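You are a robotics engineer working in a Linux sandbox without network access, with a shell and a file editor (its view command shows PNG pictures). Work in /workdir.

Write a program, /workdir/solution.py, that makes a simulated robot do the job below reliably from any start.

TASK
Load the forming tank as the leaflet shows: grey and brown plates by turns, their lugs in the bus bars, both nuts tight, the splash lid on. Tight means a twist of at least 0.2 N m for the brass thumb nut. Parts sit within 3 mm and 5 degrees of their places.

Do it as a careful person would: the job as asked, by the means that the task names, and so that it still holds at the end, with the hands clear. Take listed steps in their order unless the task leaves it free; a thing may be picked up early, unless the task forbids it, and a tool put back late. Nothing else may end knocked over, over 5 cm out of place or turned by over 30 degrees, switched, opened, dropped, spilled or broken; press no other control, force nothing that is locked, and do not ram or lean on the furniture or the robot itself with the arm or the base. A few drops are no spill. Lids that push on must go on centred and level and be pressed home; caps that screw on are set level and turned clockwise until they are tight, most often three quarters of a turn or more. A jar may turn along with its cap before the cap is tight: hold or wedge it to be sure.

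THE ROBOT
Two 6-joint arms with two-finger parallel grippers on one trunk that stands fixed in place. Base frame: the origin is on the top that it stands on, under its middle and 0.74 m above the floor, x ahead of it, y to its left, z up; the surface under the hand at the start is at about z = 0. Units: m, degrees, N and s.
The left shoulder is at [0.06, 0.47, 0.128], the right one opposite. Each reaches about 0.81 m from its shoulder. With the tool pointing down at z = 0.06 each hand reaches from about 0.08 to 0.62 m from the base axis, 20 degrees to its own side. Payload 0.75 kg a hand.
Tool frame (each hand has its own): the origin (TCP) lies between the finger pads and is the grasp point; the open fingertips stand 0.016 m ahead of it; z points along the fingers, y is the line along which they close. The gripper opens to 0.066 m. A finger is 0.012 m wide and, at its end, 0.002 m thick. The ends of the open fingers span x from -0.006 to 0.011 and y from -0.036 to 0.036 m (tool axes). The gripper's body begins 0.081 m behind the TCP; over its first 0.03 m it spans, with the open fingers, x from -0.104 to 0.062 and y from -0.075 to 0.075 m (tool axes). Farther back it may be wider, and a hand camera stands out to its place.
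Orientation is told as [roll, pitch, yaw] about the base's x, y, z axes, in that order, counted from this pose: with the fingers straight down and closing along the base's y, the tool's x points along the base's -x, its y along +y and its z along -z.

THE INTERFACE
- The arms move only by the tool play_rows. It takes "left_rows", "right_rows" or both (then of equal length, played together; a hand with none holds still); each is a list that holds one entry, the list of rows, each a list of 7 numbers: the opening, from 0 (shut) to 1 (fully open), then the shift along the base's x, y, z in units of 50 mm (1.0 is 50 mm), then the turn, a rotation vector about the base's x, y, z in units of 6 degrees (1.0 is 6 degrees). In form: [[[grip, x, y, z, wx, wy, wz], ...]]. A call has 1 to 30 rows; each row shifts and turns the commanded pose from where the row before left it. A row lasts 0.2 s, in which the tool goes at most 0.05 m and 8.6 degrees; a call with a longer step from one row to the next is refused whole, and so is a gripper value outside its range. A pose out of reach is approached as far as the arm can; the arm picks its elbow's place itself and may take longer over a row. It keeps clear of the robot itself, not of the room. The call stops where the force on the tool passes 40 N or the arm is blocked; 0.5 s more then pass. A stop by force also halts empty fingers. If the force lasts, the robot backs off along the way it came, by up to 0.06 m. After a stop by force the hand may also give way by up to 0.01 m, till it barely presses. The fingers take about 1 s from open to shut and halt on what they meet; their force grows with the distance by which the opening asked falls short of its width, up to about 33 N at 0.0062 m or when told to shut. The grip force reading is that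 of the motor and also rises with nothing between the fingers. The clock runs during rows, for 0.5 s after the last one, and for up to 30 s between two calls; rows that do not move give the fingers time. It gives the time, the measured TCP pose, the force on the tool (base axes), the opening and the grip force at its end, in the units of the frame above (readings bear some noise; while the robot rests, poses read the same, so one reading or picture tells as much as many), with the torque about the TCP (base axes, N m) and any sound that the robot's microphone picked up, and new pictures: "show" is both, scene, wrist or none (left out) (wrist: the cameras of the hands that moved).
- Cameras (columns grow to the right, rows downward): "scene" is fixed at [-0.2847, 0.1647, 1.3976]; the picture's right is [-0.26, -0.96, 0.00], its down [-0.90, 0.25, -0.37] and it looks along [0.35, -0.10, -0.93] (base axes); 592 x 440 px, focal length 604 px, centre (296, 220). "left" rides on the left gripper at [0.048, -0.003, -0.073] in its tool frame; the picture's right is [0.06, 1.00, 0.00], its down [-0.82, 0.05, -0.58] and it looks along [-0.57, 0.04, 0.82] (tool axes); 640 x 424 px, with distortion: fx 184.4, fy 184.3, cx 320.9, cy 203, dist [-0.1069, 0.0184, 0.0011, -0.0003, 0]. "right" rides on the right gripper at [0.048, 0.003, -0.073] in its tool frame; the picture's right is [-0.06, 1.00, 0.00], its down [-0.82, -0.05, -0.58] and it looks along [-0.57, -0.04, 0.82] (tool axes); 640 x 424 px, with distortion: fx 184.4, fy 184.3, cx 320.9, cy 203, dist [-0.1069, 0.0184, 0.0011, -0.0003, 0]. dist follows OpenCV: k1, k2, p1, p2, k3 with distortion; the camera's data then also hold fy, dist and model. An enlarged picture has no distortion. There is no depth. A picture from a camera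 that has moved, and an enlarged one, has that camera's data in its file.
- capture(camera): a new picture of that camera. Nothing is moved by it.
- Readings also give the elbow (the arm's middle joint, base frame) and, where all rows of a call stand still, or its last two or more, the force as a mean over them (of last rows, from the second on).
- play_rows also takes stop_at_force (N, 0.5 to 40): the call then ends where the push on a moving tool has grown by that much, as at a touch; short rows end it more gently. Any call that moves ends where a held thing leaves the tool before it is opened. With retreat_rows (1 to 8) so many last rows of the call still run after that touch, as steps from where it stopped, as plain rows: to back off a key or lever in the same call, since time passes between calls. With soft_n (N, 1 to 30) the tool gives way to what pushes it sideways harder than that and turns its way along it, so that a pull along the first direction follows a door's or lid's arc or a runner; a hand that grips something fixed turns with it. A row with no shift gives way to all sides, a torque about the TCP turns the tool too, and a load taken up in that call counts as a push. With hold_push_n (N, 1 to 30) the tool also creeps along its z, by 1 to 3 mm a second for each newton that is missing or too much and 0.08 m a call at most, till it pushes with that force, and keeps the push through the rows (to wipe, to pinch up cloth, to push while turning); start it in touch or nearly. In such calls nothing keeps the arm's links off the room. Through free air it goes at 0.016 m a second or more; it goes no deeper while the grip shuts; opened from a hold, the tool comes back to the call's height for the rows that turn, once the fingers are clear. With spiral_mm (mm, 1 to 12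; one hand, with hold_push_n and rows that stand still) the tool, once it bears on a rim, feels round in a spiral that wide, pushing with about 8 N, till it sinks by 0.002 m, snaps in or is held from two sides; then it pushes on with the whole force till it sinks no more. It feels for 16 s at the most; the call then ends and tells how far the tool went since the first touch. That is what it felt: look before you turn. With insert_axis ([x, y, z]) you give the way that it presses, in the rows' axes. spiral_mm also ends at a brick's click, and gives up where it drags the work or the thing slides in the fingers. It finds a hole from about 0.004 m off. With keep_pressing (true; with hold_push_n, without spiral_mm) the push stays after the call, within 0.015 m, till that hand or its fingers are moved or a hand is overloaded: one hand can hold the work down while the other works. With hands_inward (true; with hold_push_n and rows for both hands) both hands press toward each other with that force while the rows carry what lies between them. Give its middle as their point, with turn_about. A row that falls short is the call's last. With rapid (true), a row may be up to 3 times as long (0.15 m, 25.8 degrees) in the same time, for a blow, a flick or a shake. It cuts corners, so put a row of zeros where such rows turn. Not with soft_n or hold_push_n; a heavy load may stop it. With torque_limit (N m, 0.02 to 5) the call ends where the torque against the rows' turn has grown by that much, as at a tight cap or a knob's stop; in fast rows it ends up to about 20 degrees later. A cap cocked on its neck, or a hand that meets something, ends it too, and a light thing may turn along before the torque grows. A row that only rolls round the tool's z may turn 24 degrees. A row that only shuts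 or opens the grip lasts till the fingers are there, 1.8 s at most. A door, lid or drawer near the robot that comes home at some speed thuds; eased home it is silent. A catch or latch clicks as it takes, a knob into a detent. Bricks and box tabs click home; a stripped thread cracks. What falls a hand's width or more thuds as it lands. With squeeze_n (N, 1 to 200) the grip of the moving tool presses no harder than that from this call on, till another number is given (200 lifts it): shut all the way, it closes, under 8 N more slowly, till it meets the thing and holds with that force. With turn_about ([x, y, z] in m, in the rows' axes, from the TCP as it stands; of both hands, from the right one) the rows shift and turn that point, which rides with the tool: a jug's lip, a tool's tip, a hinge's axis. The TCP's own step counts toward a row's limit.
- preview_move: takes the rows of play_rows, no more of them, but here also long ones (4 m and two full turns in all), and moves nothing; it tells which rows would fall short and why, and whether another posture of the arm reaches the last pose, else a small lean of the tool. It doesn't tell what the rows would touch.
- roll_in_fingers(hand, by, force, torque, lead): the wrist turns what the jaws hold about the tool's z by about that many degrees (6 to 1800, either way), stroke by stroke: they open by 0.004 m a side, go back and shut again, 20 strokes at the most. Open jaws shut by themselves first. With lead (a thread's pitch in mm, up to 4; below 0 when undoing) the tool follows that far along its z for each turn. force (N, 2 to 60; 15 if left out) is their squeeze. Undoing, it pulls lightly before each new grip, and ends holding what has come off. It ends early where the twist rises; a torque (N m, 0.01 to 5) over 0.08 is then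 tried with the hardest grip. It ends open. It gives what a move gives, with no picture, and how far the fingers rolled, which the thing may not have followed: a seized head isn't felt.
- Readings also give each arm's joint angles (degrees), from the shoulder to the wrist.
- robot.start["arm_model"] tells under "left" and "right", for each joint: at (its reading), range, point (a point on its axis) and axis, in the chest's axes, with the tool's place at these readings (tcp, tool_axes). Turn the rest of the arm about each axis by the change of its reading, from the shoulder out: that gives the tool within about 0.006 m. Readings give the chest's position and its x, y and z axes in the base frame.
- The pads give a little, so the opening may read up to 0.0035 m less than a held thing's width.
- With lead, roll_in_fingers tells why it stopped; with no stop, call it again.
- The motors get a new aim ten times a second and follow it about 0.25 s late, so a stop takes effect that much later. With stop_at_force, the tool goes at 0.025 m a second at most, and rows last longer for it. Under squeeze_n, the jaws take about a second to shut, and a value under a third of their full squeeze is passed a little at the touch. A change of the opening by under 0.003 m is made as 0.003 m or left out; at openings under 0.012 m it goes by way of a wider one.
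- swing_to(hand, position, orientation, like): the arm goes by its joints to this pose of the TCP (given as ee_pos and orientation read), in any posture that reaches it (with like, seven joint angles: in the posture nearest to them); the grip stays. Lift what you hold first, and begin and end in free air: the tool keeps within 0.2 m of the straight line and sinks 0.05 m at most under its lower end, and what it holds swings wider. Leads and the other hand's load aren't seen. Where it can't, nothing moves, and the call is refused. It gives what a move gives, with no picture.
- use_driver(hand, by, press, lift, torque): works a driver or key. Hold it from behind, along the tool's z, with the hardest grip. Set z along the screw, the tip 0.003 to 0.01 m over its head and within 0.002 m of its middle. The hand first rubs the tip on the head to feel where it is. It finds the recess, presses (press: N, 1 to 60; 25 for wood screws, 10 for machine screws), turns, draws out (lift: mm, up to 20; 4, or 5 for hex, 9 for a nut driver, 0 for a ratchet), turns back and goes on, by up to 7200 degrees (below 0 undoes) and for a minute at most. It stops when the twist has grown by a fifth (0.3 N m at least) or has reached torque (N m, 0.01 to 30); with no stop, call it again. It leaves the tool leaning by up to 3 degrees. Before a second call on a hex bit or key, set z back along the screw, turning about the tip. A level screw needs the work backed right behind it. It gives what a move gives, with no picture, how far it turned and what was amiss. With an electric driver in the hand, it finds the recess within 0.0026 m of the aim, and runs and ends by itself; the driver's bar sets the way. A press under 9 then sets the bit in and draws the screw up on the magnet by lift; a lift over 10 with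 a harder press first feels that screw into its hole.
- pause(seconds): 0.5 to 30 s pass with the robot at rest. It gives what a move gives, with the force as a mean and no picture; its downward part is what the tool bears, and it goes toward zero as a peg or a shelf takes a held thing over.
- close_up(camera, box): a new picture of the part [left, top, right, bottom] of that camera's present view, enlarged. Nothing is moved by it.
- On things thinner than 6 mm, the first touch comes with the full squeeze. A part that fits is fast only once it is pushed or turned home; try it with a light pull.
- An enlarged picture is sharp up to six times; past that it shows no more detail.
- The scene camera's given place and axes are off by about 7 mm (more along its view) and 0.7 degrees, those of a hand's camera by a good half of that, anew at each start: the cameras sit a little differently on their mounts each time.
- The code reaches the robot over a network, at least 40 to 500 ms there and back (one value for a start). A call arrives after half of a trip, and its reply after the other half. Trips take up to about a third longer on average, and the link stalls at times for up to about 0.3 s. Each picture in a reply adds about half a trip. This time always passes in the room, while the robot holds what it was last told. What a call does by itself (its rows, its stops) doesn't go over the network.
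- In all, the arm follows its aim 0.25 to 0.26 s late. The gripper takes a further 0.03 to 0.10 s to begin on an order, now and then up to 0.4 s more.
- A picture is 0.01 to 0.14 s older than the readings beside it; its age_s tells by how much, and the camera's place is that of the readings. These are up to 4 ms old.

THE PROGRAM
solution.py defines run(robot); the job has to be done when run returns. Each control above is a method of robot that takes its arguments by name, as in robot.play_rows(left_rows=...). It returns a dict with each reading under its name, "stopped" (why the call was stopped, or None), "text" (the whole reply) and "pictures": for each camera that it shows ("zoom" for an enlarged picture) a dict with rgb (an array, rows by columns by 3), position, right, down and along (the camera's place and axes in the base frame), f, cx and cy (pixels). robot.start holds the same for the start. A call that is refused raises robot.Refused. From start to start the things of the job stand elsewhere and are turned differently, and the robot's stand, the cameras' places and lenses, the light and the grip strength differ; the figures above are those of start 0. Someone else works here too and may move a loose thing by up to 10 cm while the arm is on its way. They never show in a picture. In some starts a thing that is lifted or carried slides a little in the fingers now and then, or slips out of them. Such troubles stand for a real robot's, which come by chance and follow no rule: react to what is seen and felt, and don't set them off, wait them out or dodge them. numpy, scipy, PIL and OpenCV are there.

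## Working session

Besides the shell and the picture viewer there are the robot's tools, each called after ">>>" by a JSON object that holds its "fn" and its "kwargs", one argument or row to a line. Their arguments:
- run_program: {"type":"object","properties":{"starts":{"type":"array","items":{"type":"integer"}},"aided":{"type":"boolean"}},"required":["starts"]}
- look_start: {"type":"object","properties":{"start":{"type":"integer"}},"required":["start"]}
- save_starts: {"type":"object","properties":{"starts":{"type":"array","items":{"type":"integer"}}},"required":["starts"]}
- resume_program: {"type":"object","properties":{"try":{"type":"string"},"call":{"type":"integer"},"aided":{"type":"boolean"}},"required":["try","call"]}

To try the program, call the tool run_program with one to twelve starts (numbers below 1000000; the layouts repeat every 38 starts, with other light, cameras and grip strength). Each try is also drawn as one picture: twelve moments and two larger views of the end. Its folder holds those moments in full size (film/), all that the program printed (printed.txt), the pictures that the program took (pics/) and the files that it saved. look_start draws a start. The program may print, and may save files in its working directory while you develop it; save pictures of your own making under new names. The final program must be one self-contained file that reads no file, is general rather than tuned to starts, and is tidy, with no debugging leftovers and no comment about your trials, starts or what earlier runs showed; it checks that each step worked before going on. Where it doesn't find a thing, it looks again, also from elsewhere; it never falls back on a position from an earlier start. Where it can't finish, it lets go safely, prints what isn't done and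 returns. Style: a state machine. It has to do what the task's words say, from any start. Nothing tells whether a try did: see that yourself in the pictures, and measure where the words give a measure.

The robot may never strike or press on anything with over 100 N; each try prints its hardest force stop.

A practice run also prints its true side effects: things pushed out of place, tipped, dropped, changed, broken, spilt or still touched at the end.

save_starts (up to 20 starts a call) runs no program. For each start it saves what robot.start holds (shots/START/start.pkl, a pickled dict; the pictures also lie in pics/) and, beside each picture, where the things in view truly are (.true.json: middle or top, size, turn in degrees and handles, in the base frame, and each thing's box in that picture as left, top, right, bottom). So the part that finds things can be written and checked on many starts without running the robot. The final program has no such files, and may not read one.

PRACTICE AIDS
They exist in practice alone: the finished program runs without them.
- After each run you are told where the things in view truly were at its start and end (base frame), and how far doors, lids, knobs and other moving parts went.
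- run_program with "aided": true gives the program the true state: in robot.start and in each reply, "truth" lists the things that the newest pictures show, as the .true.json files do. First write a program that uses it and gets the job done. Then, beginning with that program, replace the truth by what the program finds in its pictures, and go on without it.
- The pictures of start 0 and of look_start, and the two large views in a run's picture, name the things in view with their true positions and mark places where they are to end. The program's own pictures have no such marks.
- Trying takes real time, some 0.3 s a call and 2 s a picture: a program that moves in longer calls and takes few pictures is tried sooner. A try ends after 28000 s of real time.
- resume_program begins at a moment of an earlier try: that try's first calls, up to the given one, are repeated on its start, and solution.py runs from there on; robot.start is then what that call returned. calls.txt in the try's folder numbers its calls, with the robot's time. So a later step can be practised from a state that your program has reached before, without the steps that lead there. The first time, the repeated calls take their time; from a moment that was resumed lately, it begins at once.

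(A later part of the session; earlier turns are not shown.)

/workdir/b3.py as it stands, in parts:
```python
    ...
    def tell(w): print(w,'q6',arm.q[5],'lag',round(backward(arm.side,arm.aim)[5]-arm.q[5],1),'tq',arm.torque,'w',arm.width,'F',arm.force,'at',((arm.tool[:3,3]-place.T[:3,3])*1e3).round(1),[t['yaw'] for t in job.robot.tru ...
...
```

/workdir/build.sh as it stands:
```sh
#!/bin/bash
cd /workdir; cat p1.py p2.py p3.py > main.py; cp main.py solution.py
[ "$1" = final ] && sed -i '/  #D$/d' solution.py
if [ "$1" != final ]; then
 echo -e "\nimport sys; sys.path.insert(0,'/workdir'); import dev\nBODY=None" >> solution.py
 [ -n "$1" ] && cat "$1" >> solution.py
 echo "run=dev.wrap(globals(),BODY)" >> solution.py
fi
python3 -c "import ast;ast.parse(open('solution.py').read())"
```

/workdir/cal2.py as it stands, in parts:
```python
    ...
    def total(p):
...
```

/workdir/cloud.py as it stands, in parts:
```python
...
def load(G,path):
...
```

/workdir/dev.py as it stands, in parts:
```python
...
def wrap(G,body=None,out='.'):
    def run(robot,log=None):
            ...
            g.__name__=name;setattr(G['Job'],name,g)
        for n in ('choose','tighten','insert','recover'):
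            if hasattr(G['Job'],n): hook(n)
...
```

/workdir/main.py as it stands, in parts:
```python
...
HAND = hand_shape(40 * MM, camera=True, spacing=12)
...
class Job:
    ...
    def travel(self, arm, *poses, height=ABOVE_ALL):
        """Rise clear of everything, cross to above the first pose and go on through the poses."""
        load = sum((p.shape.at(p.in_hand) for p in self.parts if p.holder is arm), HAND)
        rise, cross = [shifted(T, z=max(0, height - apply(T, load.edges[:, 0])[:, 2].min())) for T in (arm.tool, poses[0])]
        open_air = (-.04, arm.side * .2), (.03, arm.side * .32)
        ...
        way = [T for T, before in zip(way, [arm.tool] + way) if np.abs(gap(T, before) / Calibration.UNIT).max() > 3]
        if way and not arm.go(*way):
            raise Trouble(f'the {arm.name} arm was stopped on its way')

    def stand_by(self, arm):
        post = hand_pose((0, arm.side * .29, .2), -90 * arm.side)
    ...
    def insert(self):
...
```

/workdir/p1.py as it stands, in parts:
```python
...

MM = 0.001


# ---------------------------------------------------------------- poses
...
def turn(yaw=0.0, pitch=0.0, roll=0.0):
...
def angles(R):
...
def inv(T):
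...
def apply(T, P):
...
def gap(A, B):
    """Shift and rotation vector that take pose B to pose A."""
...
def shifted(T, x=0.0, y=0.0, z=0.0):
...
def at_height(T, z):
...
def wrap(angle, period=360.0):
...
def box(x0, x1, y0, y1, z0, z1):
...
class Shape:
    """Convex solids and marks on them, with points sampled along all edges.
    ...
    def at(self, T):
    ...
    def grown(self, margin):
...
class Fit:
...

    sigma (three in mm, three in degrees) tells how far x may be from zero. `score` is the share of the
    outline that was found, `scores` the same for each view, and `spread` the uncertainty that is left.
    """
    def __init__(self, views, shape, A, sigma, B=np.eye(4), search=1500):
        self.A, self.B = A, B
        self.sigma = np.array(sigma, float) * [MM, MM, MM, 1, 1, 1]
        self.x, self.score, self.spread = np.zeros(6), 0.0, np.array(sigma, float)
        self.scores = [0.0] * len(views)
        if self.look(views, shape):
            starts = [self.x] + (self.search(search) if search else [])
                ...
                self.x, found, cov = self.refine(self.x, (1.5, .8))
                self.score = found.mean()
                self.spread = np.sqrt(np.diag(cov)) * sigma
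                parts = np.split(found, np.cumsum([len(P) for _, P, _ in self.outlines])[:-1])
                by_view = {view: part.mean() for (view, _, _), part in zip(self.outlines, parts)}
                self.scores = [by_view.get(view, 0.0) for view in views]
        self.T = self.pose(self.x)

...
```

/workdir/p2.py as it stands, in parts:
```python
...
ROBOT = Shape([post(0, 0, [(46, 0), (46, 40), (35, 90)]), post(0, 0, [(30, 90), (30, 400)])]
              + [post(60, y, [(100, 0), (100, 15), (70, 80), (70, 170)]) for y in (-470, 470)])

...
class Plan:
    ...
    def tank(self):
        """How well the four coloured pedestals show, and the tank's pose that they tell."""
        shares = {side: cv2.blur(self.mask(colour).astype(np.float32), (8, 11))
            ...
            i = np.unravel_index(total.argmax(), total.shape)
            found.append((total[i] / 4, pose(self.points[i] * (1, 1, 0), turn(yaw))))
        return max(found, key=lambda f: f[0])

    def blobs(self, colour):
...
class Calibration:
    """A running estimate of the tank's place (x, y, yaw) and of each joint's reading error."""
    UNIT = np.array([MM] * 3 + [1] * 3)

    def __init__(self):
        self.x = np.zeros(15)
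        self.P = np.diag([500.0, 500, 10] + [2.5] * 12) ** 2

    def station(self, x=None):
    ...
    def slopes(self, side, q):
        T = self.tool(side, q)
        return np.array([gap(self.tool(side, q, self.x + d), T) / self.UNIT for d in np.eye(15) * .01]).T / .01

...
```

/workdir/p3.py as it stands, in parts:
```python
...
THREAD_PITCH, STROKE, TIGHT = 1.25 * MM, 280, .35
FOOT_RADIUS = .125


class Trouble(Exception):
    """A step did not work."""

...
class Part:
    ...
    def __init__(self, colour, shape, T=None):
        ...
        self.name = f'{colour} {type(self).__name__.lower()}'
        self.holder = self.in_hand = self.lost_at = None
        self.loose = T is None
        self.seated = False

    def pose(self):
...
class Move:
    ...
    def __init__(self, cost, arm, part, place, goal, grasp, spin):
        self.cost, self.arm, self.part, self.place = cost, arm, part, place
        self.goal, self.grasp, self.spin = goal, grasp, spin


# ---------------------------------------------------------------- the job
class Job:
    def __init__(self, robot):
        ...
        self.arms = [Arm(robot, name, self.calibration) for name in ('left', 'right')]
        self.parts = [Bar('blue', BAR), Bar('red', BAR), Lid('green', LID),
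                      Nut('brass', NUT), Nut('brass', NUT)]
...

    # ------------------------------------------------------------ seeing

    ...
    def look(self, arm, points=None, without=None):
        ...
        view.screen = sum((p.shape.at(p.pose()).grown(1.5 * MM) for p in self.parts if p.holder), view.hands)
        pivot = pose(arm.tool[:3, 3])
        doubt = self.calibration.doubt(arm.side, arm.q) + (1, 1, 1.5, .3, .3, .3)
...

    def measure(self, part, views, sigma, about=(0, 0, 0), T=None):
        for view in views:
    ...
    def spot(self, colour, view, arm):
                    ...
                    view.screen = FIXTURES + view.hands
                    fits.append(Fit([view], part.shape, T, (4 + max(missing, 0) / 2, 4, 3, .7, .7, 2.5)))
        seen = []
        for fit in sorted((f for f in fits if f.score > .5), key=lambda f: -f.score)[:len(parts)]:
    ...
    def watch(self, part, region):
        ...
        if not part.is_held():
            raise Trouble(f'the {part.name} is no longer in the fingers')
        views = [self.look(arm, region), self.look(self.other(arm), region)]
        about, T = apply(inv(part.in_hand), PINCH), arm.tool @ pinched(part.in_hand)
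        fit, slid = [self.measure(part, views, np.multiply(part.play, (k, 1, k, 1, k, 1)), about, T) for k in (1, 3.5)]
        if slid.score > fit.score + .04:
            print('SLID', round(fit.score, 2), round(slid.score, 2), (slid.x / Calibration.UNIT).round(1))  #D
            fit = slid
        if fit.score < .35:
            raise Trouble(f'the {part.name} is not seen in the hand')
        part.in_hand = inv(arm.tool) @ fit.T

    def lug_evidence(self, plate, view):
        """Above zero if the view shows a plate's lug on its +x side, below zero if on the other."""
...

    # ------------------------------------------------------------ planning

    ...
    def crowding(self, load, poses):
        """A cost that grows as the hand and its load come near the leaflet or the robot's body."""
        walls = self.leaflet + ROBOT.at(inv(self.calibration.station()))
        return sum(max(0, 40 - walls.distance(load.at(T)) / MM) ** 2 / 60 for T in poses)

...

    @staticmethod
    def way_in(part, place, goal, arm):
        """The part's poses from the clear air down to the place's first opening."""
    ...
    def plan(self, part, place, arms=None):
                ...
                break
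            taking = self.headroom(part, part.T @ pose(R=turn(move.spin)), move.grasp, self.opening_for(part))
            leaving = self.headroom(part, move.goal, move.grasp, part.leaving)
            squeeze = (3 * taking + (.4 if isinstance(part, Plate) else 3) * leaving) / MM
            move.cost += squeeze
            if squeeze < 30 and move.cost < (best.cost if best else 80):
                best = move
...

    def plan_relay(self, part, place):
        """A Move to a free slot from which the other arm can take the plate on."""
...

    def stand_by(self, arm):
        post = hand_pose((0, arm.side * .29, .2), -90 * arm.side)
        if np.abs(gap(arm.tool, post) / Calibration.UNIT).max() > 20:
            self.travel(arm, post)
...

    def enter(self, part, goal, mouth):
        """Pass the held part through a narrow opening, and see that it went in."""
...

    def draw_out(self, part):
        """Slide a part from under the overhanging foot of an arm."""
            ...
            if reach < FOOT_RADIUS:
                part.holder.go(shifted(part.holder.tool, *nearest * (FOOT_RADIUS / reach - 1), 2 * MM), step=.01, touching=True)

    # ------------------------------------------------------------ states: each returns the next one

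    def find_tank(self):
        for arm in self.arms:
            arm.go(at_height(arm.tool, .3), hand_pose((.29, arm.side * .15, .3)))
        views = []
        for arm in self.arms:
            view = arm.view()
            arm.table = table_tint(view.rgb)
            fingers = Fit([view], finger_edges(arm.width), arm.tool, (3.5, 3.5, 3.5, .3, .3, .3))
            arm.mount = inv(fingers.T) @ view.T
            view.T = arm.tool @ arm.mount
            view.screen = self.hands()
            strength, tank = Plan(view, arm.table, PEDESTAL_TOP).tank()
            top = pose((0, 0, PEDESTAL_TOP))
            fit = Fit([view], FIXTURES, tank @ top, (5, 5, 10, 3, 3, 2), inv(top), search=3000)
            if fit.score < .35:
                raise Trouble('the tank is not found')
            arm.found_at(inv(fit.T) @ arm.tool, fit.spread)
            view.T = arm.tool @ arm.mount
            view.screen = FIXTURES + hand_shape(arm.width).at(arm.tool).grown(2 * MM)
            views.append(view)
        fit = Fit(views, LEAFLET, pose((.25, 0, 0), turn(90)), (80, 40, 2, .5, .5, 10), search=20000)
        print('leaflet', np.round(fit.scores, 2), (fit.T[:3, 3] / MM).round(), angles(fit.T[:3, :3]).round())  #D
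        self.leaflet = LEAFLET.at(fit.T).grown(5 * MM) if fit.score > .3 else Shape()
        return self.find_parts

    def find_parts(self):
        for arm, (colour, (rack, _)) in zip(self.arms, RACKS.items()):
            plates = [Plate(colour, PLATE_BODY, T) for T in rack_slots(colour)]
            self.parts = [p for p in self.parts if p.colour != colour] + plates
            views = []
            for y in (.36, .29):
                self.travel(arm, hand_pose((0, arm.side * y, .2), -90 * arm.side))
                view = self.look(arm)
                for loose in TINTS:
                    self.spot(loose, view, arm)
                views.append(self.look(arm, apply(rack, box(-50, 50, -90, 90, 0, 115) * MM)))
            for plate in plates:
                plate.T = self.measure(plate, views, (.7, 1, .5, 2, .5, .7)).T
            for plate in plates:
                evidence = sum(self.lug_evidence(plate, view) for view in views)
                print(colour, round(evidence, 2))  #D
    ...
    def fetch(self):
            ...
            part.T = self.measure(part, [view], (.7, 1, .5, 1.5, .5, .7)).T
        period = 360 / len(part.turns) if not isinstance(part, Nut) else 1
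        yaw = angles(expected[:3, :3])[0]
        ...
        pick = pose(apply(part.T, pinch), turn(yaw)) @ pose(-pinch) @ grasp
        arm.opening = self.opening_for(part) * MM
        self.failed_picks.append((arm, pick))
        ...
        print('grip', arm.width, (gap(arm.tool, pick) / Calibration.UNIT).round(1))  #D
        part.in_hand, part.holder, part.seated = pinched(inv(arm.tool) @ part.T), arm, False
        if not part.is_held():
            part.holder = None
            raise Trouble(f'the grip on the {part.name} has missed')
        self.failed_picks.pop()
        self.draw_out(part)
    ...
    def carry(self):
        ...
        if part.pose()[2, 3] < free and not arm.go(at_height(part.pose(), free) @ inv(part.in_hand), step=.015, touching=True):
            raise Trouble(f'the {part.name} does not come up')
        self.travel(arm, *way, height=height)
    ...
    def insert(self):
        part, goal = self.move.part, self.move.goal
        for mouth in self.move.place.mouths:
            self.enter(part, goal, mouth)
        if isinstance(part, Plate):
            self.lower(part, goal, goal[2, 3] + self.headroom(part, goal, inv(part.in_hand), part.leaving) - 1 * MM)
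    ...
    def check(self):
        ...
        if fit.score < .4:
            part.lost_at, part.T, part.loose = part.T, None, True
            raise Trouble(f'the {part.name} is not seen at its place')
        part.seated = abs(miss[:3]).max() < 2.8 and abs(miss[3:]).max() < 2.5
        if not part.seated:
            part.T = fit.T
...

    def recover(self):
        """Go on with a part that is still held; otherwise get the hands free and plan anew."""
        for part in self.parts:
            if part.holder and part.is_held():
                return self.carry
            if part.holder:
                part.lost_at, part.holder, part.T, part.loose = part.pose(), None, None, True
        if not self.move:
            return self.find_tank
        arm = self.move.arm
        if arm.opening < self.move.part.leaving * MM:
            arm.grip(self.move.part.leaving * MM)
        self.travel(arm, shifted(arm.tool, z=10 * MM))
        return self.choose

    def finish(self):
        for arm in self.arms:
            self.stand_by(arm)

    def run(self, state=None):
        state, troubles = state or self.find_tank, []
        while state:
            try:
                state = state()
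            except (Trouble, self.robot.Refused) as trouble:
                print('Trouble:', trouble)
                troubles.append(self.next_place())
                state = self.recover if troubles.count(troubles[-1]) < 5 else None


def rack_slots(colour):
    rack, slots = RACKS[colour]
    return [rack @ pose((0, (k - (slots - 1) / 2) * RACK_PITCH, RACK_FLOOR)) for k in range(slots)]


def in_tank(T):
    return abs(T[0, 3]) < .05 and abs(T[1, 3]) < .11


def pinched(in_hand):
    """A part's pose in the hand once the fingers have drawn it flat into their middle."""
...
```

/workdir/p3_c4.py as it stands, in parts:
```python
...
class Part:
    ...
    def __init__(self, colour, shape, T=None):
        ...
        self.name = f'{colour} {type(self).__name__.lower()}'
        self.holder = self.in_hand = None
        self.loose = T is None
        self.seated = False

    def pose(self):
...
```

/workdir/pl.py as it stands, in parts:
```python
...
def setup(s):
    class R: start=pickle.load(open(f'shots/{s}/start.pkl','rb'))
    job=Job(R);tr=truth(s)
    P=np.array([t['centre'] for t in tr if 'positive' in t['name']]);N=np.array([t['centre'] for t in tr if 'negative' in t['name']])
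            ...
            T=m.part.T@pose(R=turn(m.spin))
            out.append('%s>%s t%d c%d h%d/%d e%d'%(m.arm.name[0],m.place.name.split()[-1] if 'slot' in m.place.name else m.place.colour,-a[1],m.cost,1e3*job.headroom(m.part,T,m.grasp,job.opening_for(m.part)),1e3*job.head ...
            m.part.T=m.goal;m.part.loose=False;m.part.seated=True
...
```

```bash
cd /workdir && python3 - <<'E'
def sub(f,a,b,n=1):
    s=open(f).read();assert s.count(a)==n,(a,s.count(a));open(f,'w').write(s.replace(a,b))
def between(f,a,b,new):
    s=open(f).read();i=s.index(a);j=s.index(b,i);open(f,'w').write(s[:i]+new+s[j:])
sub('p1.py',"""outline that was found, `scores` the same for each view, and `spread` the uncertainty that is left.""","""outline that was found, `count` its number of points, and `spread` the uncertainty that is left.""")
sub('p1.py',"""self.x, self.score, self.spread = np.zeros(6), 0.0, np.array(sigma, float)
        self.scores = [0.0] * len(views)
""","""self.x, self.score, self.count, self.spread = np.zeros(6), 0.0, 0, np.array(sigma, float)
        self.scores = [0.0] * len(views)  #D
""")
sub('p1.py',"self.score = found.mean()\n","self.score, self.count = found.mean(), len(found)\n")
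s=open('p1.py').read()
for k in("in self.outlines])[:-1])","zip(self.outlines, parts)}","for view in views]\n        self.T"):
    assert s.count(k)==1,k
    s=s.replace(k,k.replace("]\n","]  #D\n") if "\n" in k else k+"  #D")
open('p1.py','w').write(s)
sub('p2.py',"[(100, 0), (100, 15), (70, 80), (70, 170)]) for y in (-470, 470)])","[(118, 0), (118, 15), (88, 80), (88, 170)]) for y in (-470, 470)], spacing=None)")
sub('p2.py',"""        self.P = np.diag([500.0, 500, 10] + [2.5] * 12) ** 2
""","""        self.P = np.diag([500.0, 500, 10] + self.JOINT_DOUBT * 2) ** 2

    def forget(self, side):
        joints, none = self.JOINT_DOUBT, [0] * 6
        self.P = self.P + np.diag([5, 5, 1] + (joints + none if side > 0 else none + joints)) ** 2
""")
sub('p2.py',"""    UNIT = np.array([MM] * 3 + [1] * 3)
""","""    JOINT_DOUBT = [2, 2, 2, 3, 3, 3]
""")
sub('p2.py',"self.UNIT","UNIT",2)
sub('p1.py',"MM = 0.001\n","MM = 0.001\nUNIT = np.array([MM, MM, MM, 1, 1, 1])\n")
sub('p1.py',"* [MM, MM, MM, 1, 1, 1]","* UNIT")
f='p3.py'
s=open(f).read().replace('Calibration.UNIT','UNIT');open(f,'w').write(s)
sub(f,"FOOT_RADIUS = .125\n","""FOOT_RADIUS = .125
PATIENCE = 8
TRIAL_SHIFTS = np.array([(0, 0), (0, 0), (0, 1.5), (0, -1.5), (1.2, 0), (-1.2, 0), (0, 3), (0, -3)]) * MM
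LOOKOUTS = (0, .29, -90), (0, .42, -90), (-.12, .25, -120), (.06, .33, -20), (-.03, .1, 0), (.1, .45, 0), (-.1, .3, 0)
""")
sub(f,"""        self.holder = self.in_hand = self.lost_at = None
        self.loose = T is None
        self.seated = False
""","""        self.holder = self.in_hand = None
        self.loose = T is None
        self.seated = False
""")
sub(f,"""        self.goal, self.grasp, self.spin = goal, grasp, spin
""","""        self.goal, self.grasp, self.spin = goal, grasp, spin
        self.opening, self.trials = part.taking, 0
""")
between(f,"        self.parts = [Bar('blue'","    # ------------------------------------------------------------ seeing","""        self.parts = [Bar('blue', BAR), Bar('red', BAR), Lid('green', LID), Nut('brass', NUT), Nut('brass', NUT)]
        self.parts += [Plate(colour, PLATE_BODY, T) for colour in RACKS for T in rack_slots(colour)]
        self.uncounted = list(RACKS)
        self.places = leaflet_places()
        self.leaflet = self.move = None
        self.failed_picks, self.troubles = [], []

""")
between(f,"        pivot = pose(arm.tool[:3, 3])","    def measure(","""        pivot, scenery = pose(arm.tool[:3, 3]), self.scenery(without, loose=False)
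        doubt = self.calibration.doubt(arm.side, arm.q) + (1, 1, 1.5, .3, .3, .3)
        fit = Fit([view], scenery, pivot, doubt, inv(pivot))
        if fit.score < .5 and fit.count > 200:
            afresh = Fit([view], scenery, pivot, (8, 8, 8, 2, 2, 2), inv(pivot), search=8000)
            if afresh.score > max(.5, fit.score + .07) and afresh.count > 200:
                print('The hand is found afresh', arm.name, round(fit.score, 2), round(afresh.score, 2), (afresh.x / UNIT).round(1))  #D
                self.calibration.forget(arm.side)
                fit = afresh
        if fit.score > .4:
            arm.found_at(inv(fit.T) @ arm.tool, fit.spread)
            view.T = arm.tool @ arm.mount
        return view

""")
sub(f,"""                    fits.append(Fit([view], part.shape, T, (4 + max(missing, 0) / 2, 4, 3, .7, .7, 2.5)))
""","""                    ends = np.linspace(-missing / 2, missing / 2, max(1, int(missing / 12) + 1)) * (missing > 12)
                    fits.append(max((Fit([view], part.shape, T @ pose((x * MM, 0, 0)), (6, 4, 3, .7, .7, 2.5))
                                     for x in ends), key=lambda f: f.score))
""")
between(f,"        fit, slid = [self.measure","        if fit.score < .35:\n            raise Trouble(f'the {part.name} is not seen in the hand","""        fit = self.measure(part, views, part.play, about, T)
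        for k in (3.5, 10):
            if k < 5 or fit.score < .6:
                slid = self.measure(part, views, np.multiply(part.play, (k, 1, k / 1.5, 1, min(k, 6), 1)), about, T)
                if slid.score > fit.score + .04:
                    print('SLID', k, round(fit.score, 2), round(slid.score, 2), (slid.x / UNIT).round(1))  #D
                    fit = slid
""")
between(f,"    def lug_evidence(","    # ------------------------------------------------------------ planning",'''    def lug_evidence(self, plate, views):
        """Above zero if the views show a plate's lug on its +x side, below zero if on the other."""
        evidence = 0
        for view in views:
            view.screen = self.scenery(plate) + view.hands
            T = Fit([view], PLATE_BODY, plate.T, (.7, 1.5, .5, 1.5, .5, .7)).T
            here, there = [Fit([view], LUG, T @ pose(R=turn(yaw)), (.4, .8, .4, .3, .2, .2), search=100) for yaw in (0, 180)]
            evidence += here.score - there.score
        return evidence

    def survey(self, part, sigma):
        """Measure with both hands' cameras how a part rests in the tank."""
        region = apply(part.T, part.bounds(25 * MM))
        views = [self.look(arm, region, without=part) for arm in self.arms]
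        fit = self.measure(part, views, sigma)
        if isinstance(part, Plate) and self.lug_evidence(part, views) < 0:
            fit.score = 0
        return fit

    def plates_in_rack(self, colour, arm):
        """(score, plate) for each slot of a rack; the loose parts that show on the way are noted too."""
        views = []
        for y in (.36, .29):
            self.travel(arm, hand_pose((0, arm.side * y, .2), -90 * arm.side))
            view = self.look(arm)
            for loose in TINTS:
                self.spot(loose, view, arm)
            views.append(self.look(arm, apply(RACKS[colour][0], box(-50, 50, -90, 90, 0, 115) * MM)))
        others = [p for p in self.parts if p.colour != colour or p.seated]
        plates = [Plate(colour, PLATE_BODY, T) for T in rack_slots(colour)]
        self.parts = others + plates
        for plate in plates:
            plate.T = self.measure(plate, views, (.7, 1, .5, 2, .5, .7)).T
        for plate in plates:
            evidence = self.lug_evidence(plate, views)
            print(colour, round(evidence, 2))  #D
            plate.T, plate.shape = plate.T @ pose(R=turn(180 * (evidence < 0))), PLATE
        found = [(self.measure(plate, views, (.7, 1, .5, 1, .5, .7)).score, plate) for plate in plates]
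        self.parts = others
        return found

    def plates_in_tank(self, colour):
        """(score, plate) for each slot of the tank that was free, with the lug on the likelier side."""
        views = [self.look(arm, box(-50, 50, -90, 90, 60, 130) * MM) for arm in self.arms]
        found = []
        for place in self.places:
            if place.colour in RACKS and not self.occupant(place):
                plate = Plate(colour, PLATE)
                fit = max((self.measure(plate, views, (1, 1, 3, 1, 2, 1), T=place.T @ pose(R=turn(yaw))) for yaw in (0, 180)),
                          key=lambda f: f.score)
                plate.T, plate.loose, plate.seated = fit.T, False, place.colour == colour and is_home(fit.T, place.T)
                found.append((fit.score, plate))
        return found

''')
sub(f,"""        walls = self.leaflet + ROBOT.at(inv(self.calibration.station()))
        return sum(max(0, 40 - walls.distance(load.at(T)) / MM) ** 2 / 60 for T in poses)""","""        walls = self.leaflet + ROBOT.at(inv(self.calibration.station()))
        return sum(max(0, 30 - walls.distance(load.at(T)) / MM) ** 2 / 20 for T in poses)""")
sub(f,"""            taking = self.headroom(part, part.T @ pose(R=turn(move.spin)), move.grasp, self.opening_for(part))
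""","""            for move.opening in [part.taking] * (not in_tank(part.T)) + [part.leaving + 2]:
                taking = self.headroom(part, part.T @ pose(R=turn(move.spin)), move.grasp, move.opening)
                if not taking:
                    break
                move.cost += 2
""")
sub(f,"if best else 80)","if best else 120)")
between(f,"    @staticmethod\n    def opening_for","    def plan_relay","")
sub(f,"""    def stand_by(self, arm):
        post = hand_pose((0, arm.side * .29, .2), -90 * arm.side)
""","""    def stand_by(self, arm, post=None):
        post = hand_pose((0, arm.side * .29, .2), -90 * arm.side) if post is None else post
""")
between(f,"    def enter(","    def draw_out(",'''    def enter(self, move, mouth):
        """Pass the held part through a narrow opening, and see that it went in. Later trials aim a little aside."""
        part = move.part
        for _ in range(4):
            goal = shifted(move.goal, *TRIAL_SHIFTS[move.trials % len(TRIAL_SHIFTS)])
            self.line_up(part, at_height(goal, mouth + 5 * MM))
            self.lower(part, goal, mouth - 11 * MM)
            self.watch(part, apply(part.pose(), part.bounds(25 * MM)))
            miss = gap(part.pose(), at_height(move.goal, mouth)) / UNIT
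            depth = mouth - apply(part.pose(), part.bounds(0)[::2])[:, 2].max()
            print('entered', miss.round(1), round(-depth / MM, 1))  #D
            if depth > min(4.5 * MM, (mouth - goal[2, 3] - part.rest) / 2) and abs(miss[:2]).max() < 4:
                return
            move.trials += 1
            move.arm.go(shifted(move.arm.tool, z=mouth + 6 * MM - part.pose()[2, 3]), step=.01)
        raise Trouble(f'the {part.name} does not go in')

''')
sub(f,"""                part.holder.go(shifted(part.holder.tool, *nearest * (FOOT_RADIUS / reach - 1), 2 * MM), step=.01, touching=True)
""","""                part.T = shifted(part.T, *nearest * (FOOT_RADIUS / reach - 1), 2 * MM)
                part.holder.go(part.T @ inv(part.in_hand), step=.01, touching=True)
""")
between(f,"    def find_tank(","        period = 360",'''    def find_tank(self):
        """Find the tank and the leaflet, and with them how far off each arm's readings are."""
        x, y = ((.29, .15), (.24, .12), (.33, .22))[self.setbacks() % 3]
        for arm in self.arms:
            arm.go(at_height(arm.tool, .3), inv(self.calibration.station()) @ hand_pose((x, arm.side * y, .3)))
        views = [arm.view() for arm in self.arms]
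        for arm, view in zip(self.arms, views):
            view.T = arm.tool @ arm.mount
            arm.table = table_tint(view.rgb)
            arm.mount = inv(Fit([view], finger_edges(arm.width), arm.tool, (3.5, 3.5, 3.5, .3, .3, .3)).T) @ view.T
            view.T, view.screen = arm.tool @ arm.mount, self.hands()
            tank, top = Plan(view, arm.table, PEDESTAL_TOP).tank(), pose((0, 0, PEDESTAL_TOP))
            fit = Fit([view], self.scenery(), tank @ top, (6, 10, 15, 4, 4, 3), inv(top), search=30000)
            if fit.score < .5:
                raise Trouble(f'the {arm.name} hand does not see the tank')
            arm.found_at(inv(fit.T) @ arm.tool, fit.spread)
            view.T = arm.tool @ arm.mount
            view.screen = FIXTURES + hand_shape(arm.width).at(arm.tool).grown(2 * MM)
        fit = Fit(views, LEAFLET, pose((.25, 0, 0), turn(90)), (80, 40, 2, .5, .5, 10), search=20000)
        print('leaflet', np.round(fit.scores, 2), (fit.T[:3, 3] / MM).round(), angles(fit.T[:3, :3]).round())  #D
        self.leaflet = LEAFLET.at(fit.T).grown(5 * MM) if fit.score > .3 else Shape()
        return self.choose

    def count_plates(self):
        """Find all plates of a colour that are not yet seated, and which way their lugs stand."""
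        colour = self.uncounted[0]
        arm = self.arms[colour == 'brown']
        self.stand_by(self.other(arm))
        found = self.plates_in_rack(colour, arm) + (self.plates_in_tank(colour) if self.move else [])
        wanted = RACKS[colour][1] - sum(p.colour == colour for p in self.parts)
        print('The count' if self.move else 'count', colour, wanted, np.round([score for score, _ in found], 2))  #D
        plates = [plate for score, plate in sorted(found, key=lambda f: -f[0])[:wanted] if score > .55]
        self.parts += plates
        if len(plates) < wanted:
            raise Trouble(f'a {colour} plate is missing')
        self.uncounted.remove(colour)
        return self.choose

    def choose(self):
        """Decide what to do next, and with which arm and grip."""
        place = self.next_place()
        if place is None:
            return self.finish
        if self.uncounted:
            return self.count_plates
        there = self.occupant(place)
        if there and there.seated:
            place.done = not isinstance(there, Nut)
            return self.choose if place.done else self.tighten
        taken = [self.occupant(p) for p in self.places if p.done]
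        parts = [p for p in self.parts if p.colour == place.colour and p not in taken and p.T is not None]
        if not parts:
            return self.search
        parts = [there] if there else parts
        moves = [m for m in (self.plan(p, place) for p in parts) if m]
        moves = moves or [m for m in (self.plan_relay(p, place) for p in parts[:2]) if m]
        if not moves:
            raise Trouble(f'no grip leads to the {place.name}')
        self.move = m = min(moves, key=lambda m: m.cost)
        print('MOVE', m.arm.name, m.part.name, '->', m.place.name, round(m.cost, 1), angles((m.goal @ m.grasp)[:3, :3] @ DOWN).round(), m.spin, m.opening)  #D
        return self.fetch

    def search(self):
        """Look over the table from one lookout after another for the part that is due."""
        colour = self.next_place().colour
        for x, y, yaw in LOOKOUTS:
            for arm in self.arms[::1 if colour == 'blue' else -1]:
                post = hand_pose((x, arm.side * y, .22), arm.side * yaw)
                if arm.reaches(post):
                    self.stand_by(self.other(arm))
                    self.stand_by(arm, post)
                    if self.spot(colour, self.look(arm), arm):
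                        return self.choose
        raise Trouble(f'no {colour} part is found')

    def fetch(self):
        """Look at the part once more from close above, and grip it."""
        arm, part, grasp = self.move.arm, self.move.part, self.move.grasp
        self.stand_by(self.other(arm))
        expected = part.T @ pose(R=turn(self.move.spin))
        arm.opening = max(self.move.opening, 40 * part.loose) * MM
        self.travel(arm, shifted(expected @ grasp, z=48 * MM))
        if part.loose:
            for _ in range(4):
                before = part.T
                if part not in self.spot(part.colour, self.look(arm), arm):
                    self.lose(part, 'is gone from where it lay')
                if np.linalg.norm(gap(part.T, before)[:2]) < 4 * MM:
                    break
            turned = wrap(gap(part.T, expected)[5], 180) * (not isinstance(part, Nut))
            if np.linalg.norm(gap(part.T, expected)[:2]) > 15 * MM or abs(turned) > 10:
                print('MOVED', (gap(part.T, expected) / UNIT).round(1))  #D
                raise Trouble(f'the {part.name} has moved')
        else:
            view = self.look(arm, apply(part.T, part.bounds(0) + box(-10, 10, -70, 70, 0, 0) * MM))
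            fit = self.measure(part, [view], (.7, 1, .5, 1.5, .5, .7))
            if fit.score > .5:
                part.T = fit.T
''')
sub(f,"arm.opening = self.opening_for(part) * MM","arm.opening = self.move.opening * MM")
sub(f,"""        part.in_hand, part.holder, part.seated = pinched(inv(arm.tool) @ part.T), arm, False
        if not part.is_held():
            part.holder = None
            raise Trouble(f'the grip on the {part.name} has missed')
""","""        part.in_hand, part.holder, part.seated = pinched(inv(arm.tool) @ part.T), arm, False
        if not part.is_held():
            self.lose(part, 'was missed by the fingers')
""")
sub(f,"""        for mouth in self.move.place.mouths:
            self.enter(part, goal, mouth)
""","""        if isinstance(part, (Bar, Lid)):
            watcher = self.other(self.move.arm)
            self.stand_by(watcher, hand_pose((goal[0, 3] + .03, watcher.side * .22, .24)))
        for mouth in self.move.place.mouths:
            self.enter(self.move, mouth)
""")
sub(f,"            raise Trouble(f'the {part.name} is no longer in the fingers')","            self.lose(part, 'is no longer in the fingers')",2)
sub(f,"""            part.lost_at, part.T, part.loose = part.T, None, True
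            raise Trouble(f'the {part.name} is not seen at its place')
        part.seated = abs(miss[:3]).max() < 2.8 and abs(miss[3:]).max() < 2.5
""","""            self.lose(part, 'is not seen at its place')
        part.seated = is_home(fit.T, part.T)
""")
sub(f,"        miss = gap(fit.T, part.T) / UNIT\n        print('CHECK', np.round(fit.scores, 2), miss.round(1))  #D","        print('CHECK', np.round(fit.scores, 2), (gap(fit.T, part.T) / UNIT).round(1))  #D")
between(f,"    def recover(","def rack_slots",'''    def recover(self):
        """After a trouble, try again with a part that is still held; otherwise get the hands clear and plan anew."""
        move, tired = self.move, self.setbacks() >= PATIENCE
        if move and move.part.holder:
            if not move.part.is_held():
                self.lose(move.part, 'has slipped from the fingers')
            return self.put_back if tired or move.part.loose and move.trials >= len(TRIAL_SHIFTS) else self.carry
        if not self.leaflet:
            return None if tired else self.find_tank
        for arm in self.arms[::move.arm.side if move else 1]:
            if move and arm.opening < move.part.leaving * MM:
                arm.grip(move.part.leaving * MM)
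            self.stand_by(arm)
        return None if tired else self.choose

    def put_back(self):
        """Set the held part down where it was taken from."""
        arm, part = self.move.arm, self.move.part
        above = at_height(part.T, TANK_RIM + 5 * MM if in_tank(part.T) else RACK_RIM + 5 * MM) @ inv(part.in_hand)
        self.travel(arm, above)
        arm.settle(above, (.8, .8, 3), part.in_hand[:3, 3])
        arm.go(part.T @ inv(part.in_hand), step=.007, touching=True)
        arm.grip(self.move.opening * MM)
        part.holder = None
        return self.recover

    def finish(self):
        for arm in self.arms:
            self.stand_by(arm)

    # ------------------------------------------------------------ troubles

    def lose(self, part, why):
        """Forget where a part is, so that it will be looked for."""
        part.holder, part.T, part.loose, part.seated = None, None, True, False
        if isinstance(part, Plate):
            self.uncounted.append(part.colour)
        raise Trouble(f'the {part.name} {why}')

    def setbacks(self):
        return self.troubles.count(self.next_place())

    def run(self, state=None):
        state = state or self.find_tank
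        while state:
            try:
                state = state()
            except (Trouble, self.robot.Refused) as trouble:
                print('Trouble:', trouble)
                self.troubles.append(self.next_place())
                state = self.recover if self.setbacks() < PATIENCE + 3 else None
        left = [place.name for place in self.places if not place.done]
        print('Not done: ' + ', '.join(left) if left else 'The tank is loaded.')


def is_home(T, goal):
    miss = abs(gap(T, goal) / UNIT)
    return miss[:3].max() < 2.8 and miss[3:].max() < 2.5


''')
sub(f,"""            raise Trouble(f'the {part.name} does not come up')""","""            raise Trouble(f'the {part.name} does not come up')""")
sub('p2.py','''        """How well the four coloured pedestals show, and the tank's pose that they tell."""''','''        """The tank's pose, as its four coloured pedestals tell it."""''')
sub('p2.py',"return max(found, key=lambda f: f[0])\n","return max(found, key=lambda f: f[0])[1]\n")
sub('p2.py',"(total[i] / 4, pose","(total[i], pose")
E
sed -i 's/job.opening_for(m.part)/m.opening/; s/job=Job(R);tr=truth(s)/job=Job(R);tr=truth(s);job.parts=job.parts[:5];job.uncounted=[];job.leaflet=Shape()/' pl.py
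./build.sh && python3 pl.py l 4 5 10 15 22 24 30 9 | cut -c1-200; sed -n '/def fetch/,/def carry/p' p3.py | tail -24
```

```text
4 [260. -20.] l>blue t9 c2 h0/0 e57 | r>red t0 c0 h0/0 e67 | r>brass t14 c8 h0/0 e45 | r>brass t25 c15 h0/0 e114 | r>green t9 c2 h0/0 e71 1s
5 [310. -20.] l>blue t9 c3 h0/0 e45 | r>red t0 c0 h0/0 e59 | r>brass t25 c14 h0/0 e55 | r>brass t33 c19 h0/0 e116 | r>green t0 c0 h0/0 e48 1s
10 [210.  30.] l>blue t0 c0 h0/0 e69 | r>red t0 c0 h0/0 e53 | r>brass t25 c12 h0/0 e49 | r>brass t0 c0 h0/0 e84 | r>green t9 c40 h0/0 e59 2s
15 [260. -20.] l>blue t9 c2 h0/0 e57 | r>red t0 c0 h0/0 e67 | r>brass t14 c10 h0/0 e45 | r>brass t25 c21 h0/0 e114 | r>green t9 c8 h0/0 e70 3s
22 [260. -20.] l>blue t9 c2 h0/0 e57 | r>red t0 c0 h0/0 e67 | r>brass t14 c8 h0/0 e45 | r>brass t33 c21 h0/0 e121 | r>green t0 c2 h0/0 e57 1s
24 [310.  30.] l>blue t0 c0 h0/0 e51 | r>red t9 c2 h0/0 e54 | r>brass t33 c17 h0/0 e48 | r>brass t33 c47 h0/0 e107 | l>green t0 c0 h0/0 e52 1s
30 [260. -20.] l>blue t9 c2 h0/0 e57 | r>red t0 c0 h0/0 e67 | r>brass t33 c18 h0/0 e75 | r>brass t33 c32 h0/0 e121 | r>green t0 c0 h0/0 e58 1s
9 [310.  30.] l>blue t0 c0 h0/0 e51 | r>red t9 c2 h0/0 e54 | r>brass t33 c16 h0/0 e48 | r>brass t0 c0 h0/0 e72 | l>green t0 c4 h0/0 e51 1s
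            if fit.score > .5:
                part.T = fit.T
        period = 360 / len(part.turns) if not isinstance(part, Nut) else 1
        yaw = angles(expected[:3, :3])[0]
        yaw += wrap(angles(part.T[:3, :3])[0] - yaw, period)
        pinch = apply(grasp, PINCH)
        part.T = part.T @ pose(R=turn(yaw - angles(part.T[:3, :3])[0]))
        pick = pose(apply(part.T, pinch), turn(yaw)) @ pose(-pinch) @ grasp
        arm.opening = self.move.opening * MM
        self.failed_picks.append((arm, pick))
        arm.settle(shifted(pick, z=22 * MM), (2, 2, 6), PINCH, 2)
        if not (arm.go(shifted(pick, z=2 * MM), step=.012) and arm.tool[2, 3] < pick[2, 3] + 9 * MM):
            raise Trouble(f'the fingers do not get down to the {part.name}')
        arm.settle(pick, (1.5, 1.5, 1.8), PINCH, 1.5)
        arm.grip(0, squeeze_n=200)
        print('grip', arm.width, (gap(arm.tool, pick) / UNIT).round(1))  #D
        part.in_hand, part.holder, part.seated = pinched(inv(arm.tool) @ part.T), arm, False
        if not part.is_held():
            self.lose(part, 'was missed by the fingers')
        self.failed_picks.pop()
        self.draw_out(part)
        return self.carry

    def carry(self):
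```

```bash
cd /workdir && cat > ed.py <<'E'
def sub(f,a,b,n=1):
    s=open(f).read();assert s.count(a)==n,(a,s.count(a));open(f,'w').write(s.replace(a,b))
def between(f,a,b,new):
    s=open(f).read();i=s.index(a);j=s.index(b,i);open(f,'w').write(s[:i]+new+s[j:])
E
python3 - <<'E'
import sys;sys.path.insert(0,'/workdir')
from ed import *
f='p3.py'
sub(f,"self.opening, self.trials = part.taking, 0","self.opening, self.trials, self.retries = part.taking, 0, 0")
sub(f,"""            if not move.part.is_held():
                self.lose(move.part, 'has slipped from the fingers')
            return self.put_back if tired or move.part.loose and move.trials >= len(TRIAL_SHIFTS) else self.carry
""","""            self.feel(move.part)
            move.retries += 1
            return self.put_back if tired or move.part.loose and move.retries > 1 else self.carry
""")
sub(f,"""        if not part.is_held():
            self.lose(part, 'is no longer in the fingers')
""","""        self.feel(part)
""",2)
sub(f,"""    def setbacks(self):""","""    def feel(self, part):
        if not part.is_held():
            self.lose(part, 'has slipped from the fingers')

    def setbacks(self):""")
sub(f,"""        if way and not arm.go(*way):
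""","""        if way and not arm.go(*way):
            for part in held:
                self.feel(part)
""")
sub(f,"""        load = sum((p.shape.at(p.in_hand) for p in self.parts if p.holder is arm), HAND)
""","""        held = [p for p in self.parts if p.holder is arm]
        load = sum((p.shape.at(p.in_hand) for p in held), HAND)
""")
sub(f,"""            raise Trouble(f'the {part.name} does not come up')""","""            self.feel(part)
            raise Trouble(f'the {part.name} does not come up')""")
sub(f,"at_height(part.T, TANK_RIM + 5 * MM if in_tank(part.T) else RACK_RIM + 5 * MM) @","at_height(part.T, (self.move.place.mouths[0] if in_tank(part.T) else RACK_RIM) + 5 * MM) @")
sub(f,'''for the part that is due."""
        colour = self.next_place().colour
''','''for the part that is due, and last at its place."""
        place = self.next_place()
        colour = place.colour
''')
sub(f,"""        raise Trouble(f'no {colour} part is found')
""","""        for arm in self.arms:
            self.stand_by(arm)
        part = next(p for p in self.parts if p.colour == colour and p.T is None)
        part.T = shifted(place.T, z=part.rest)
        fit = self.survey(part, (2, 2, 8, 2, 3, 2))
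        if fit.score < .65:
            self.lose(part, 'is not found')
        part.T, part.loose, part.seated = fit.T, False, is_home(fit.T, part.T)
        return self.choose
""")
sub(f,"""        if isinstance(part, Plate) and self.lug_evidence(part, views) < 0:
""","""        if isinstance(part, Plate): print('lug', round(self.lug_evidence(part, views), 2))  #D
        if isinstance(part, Plate) and self.lug_evidence(part, views) < 0:
""")
E
sed -i "s/for n in ('choose','tighten','insert','recover')/for n in ('choose','tighten','insert','recover','count_plates')/" dev.py; ./build.sh; python3 -m pyflakes main.py 2>/dev/null | head
```

```text
(no output)
```

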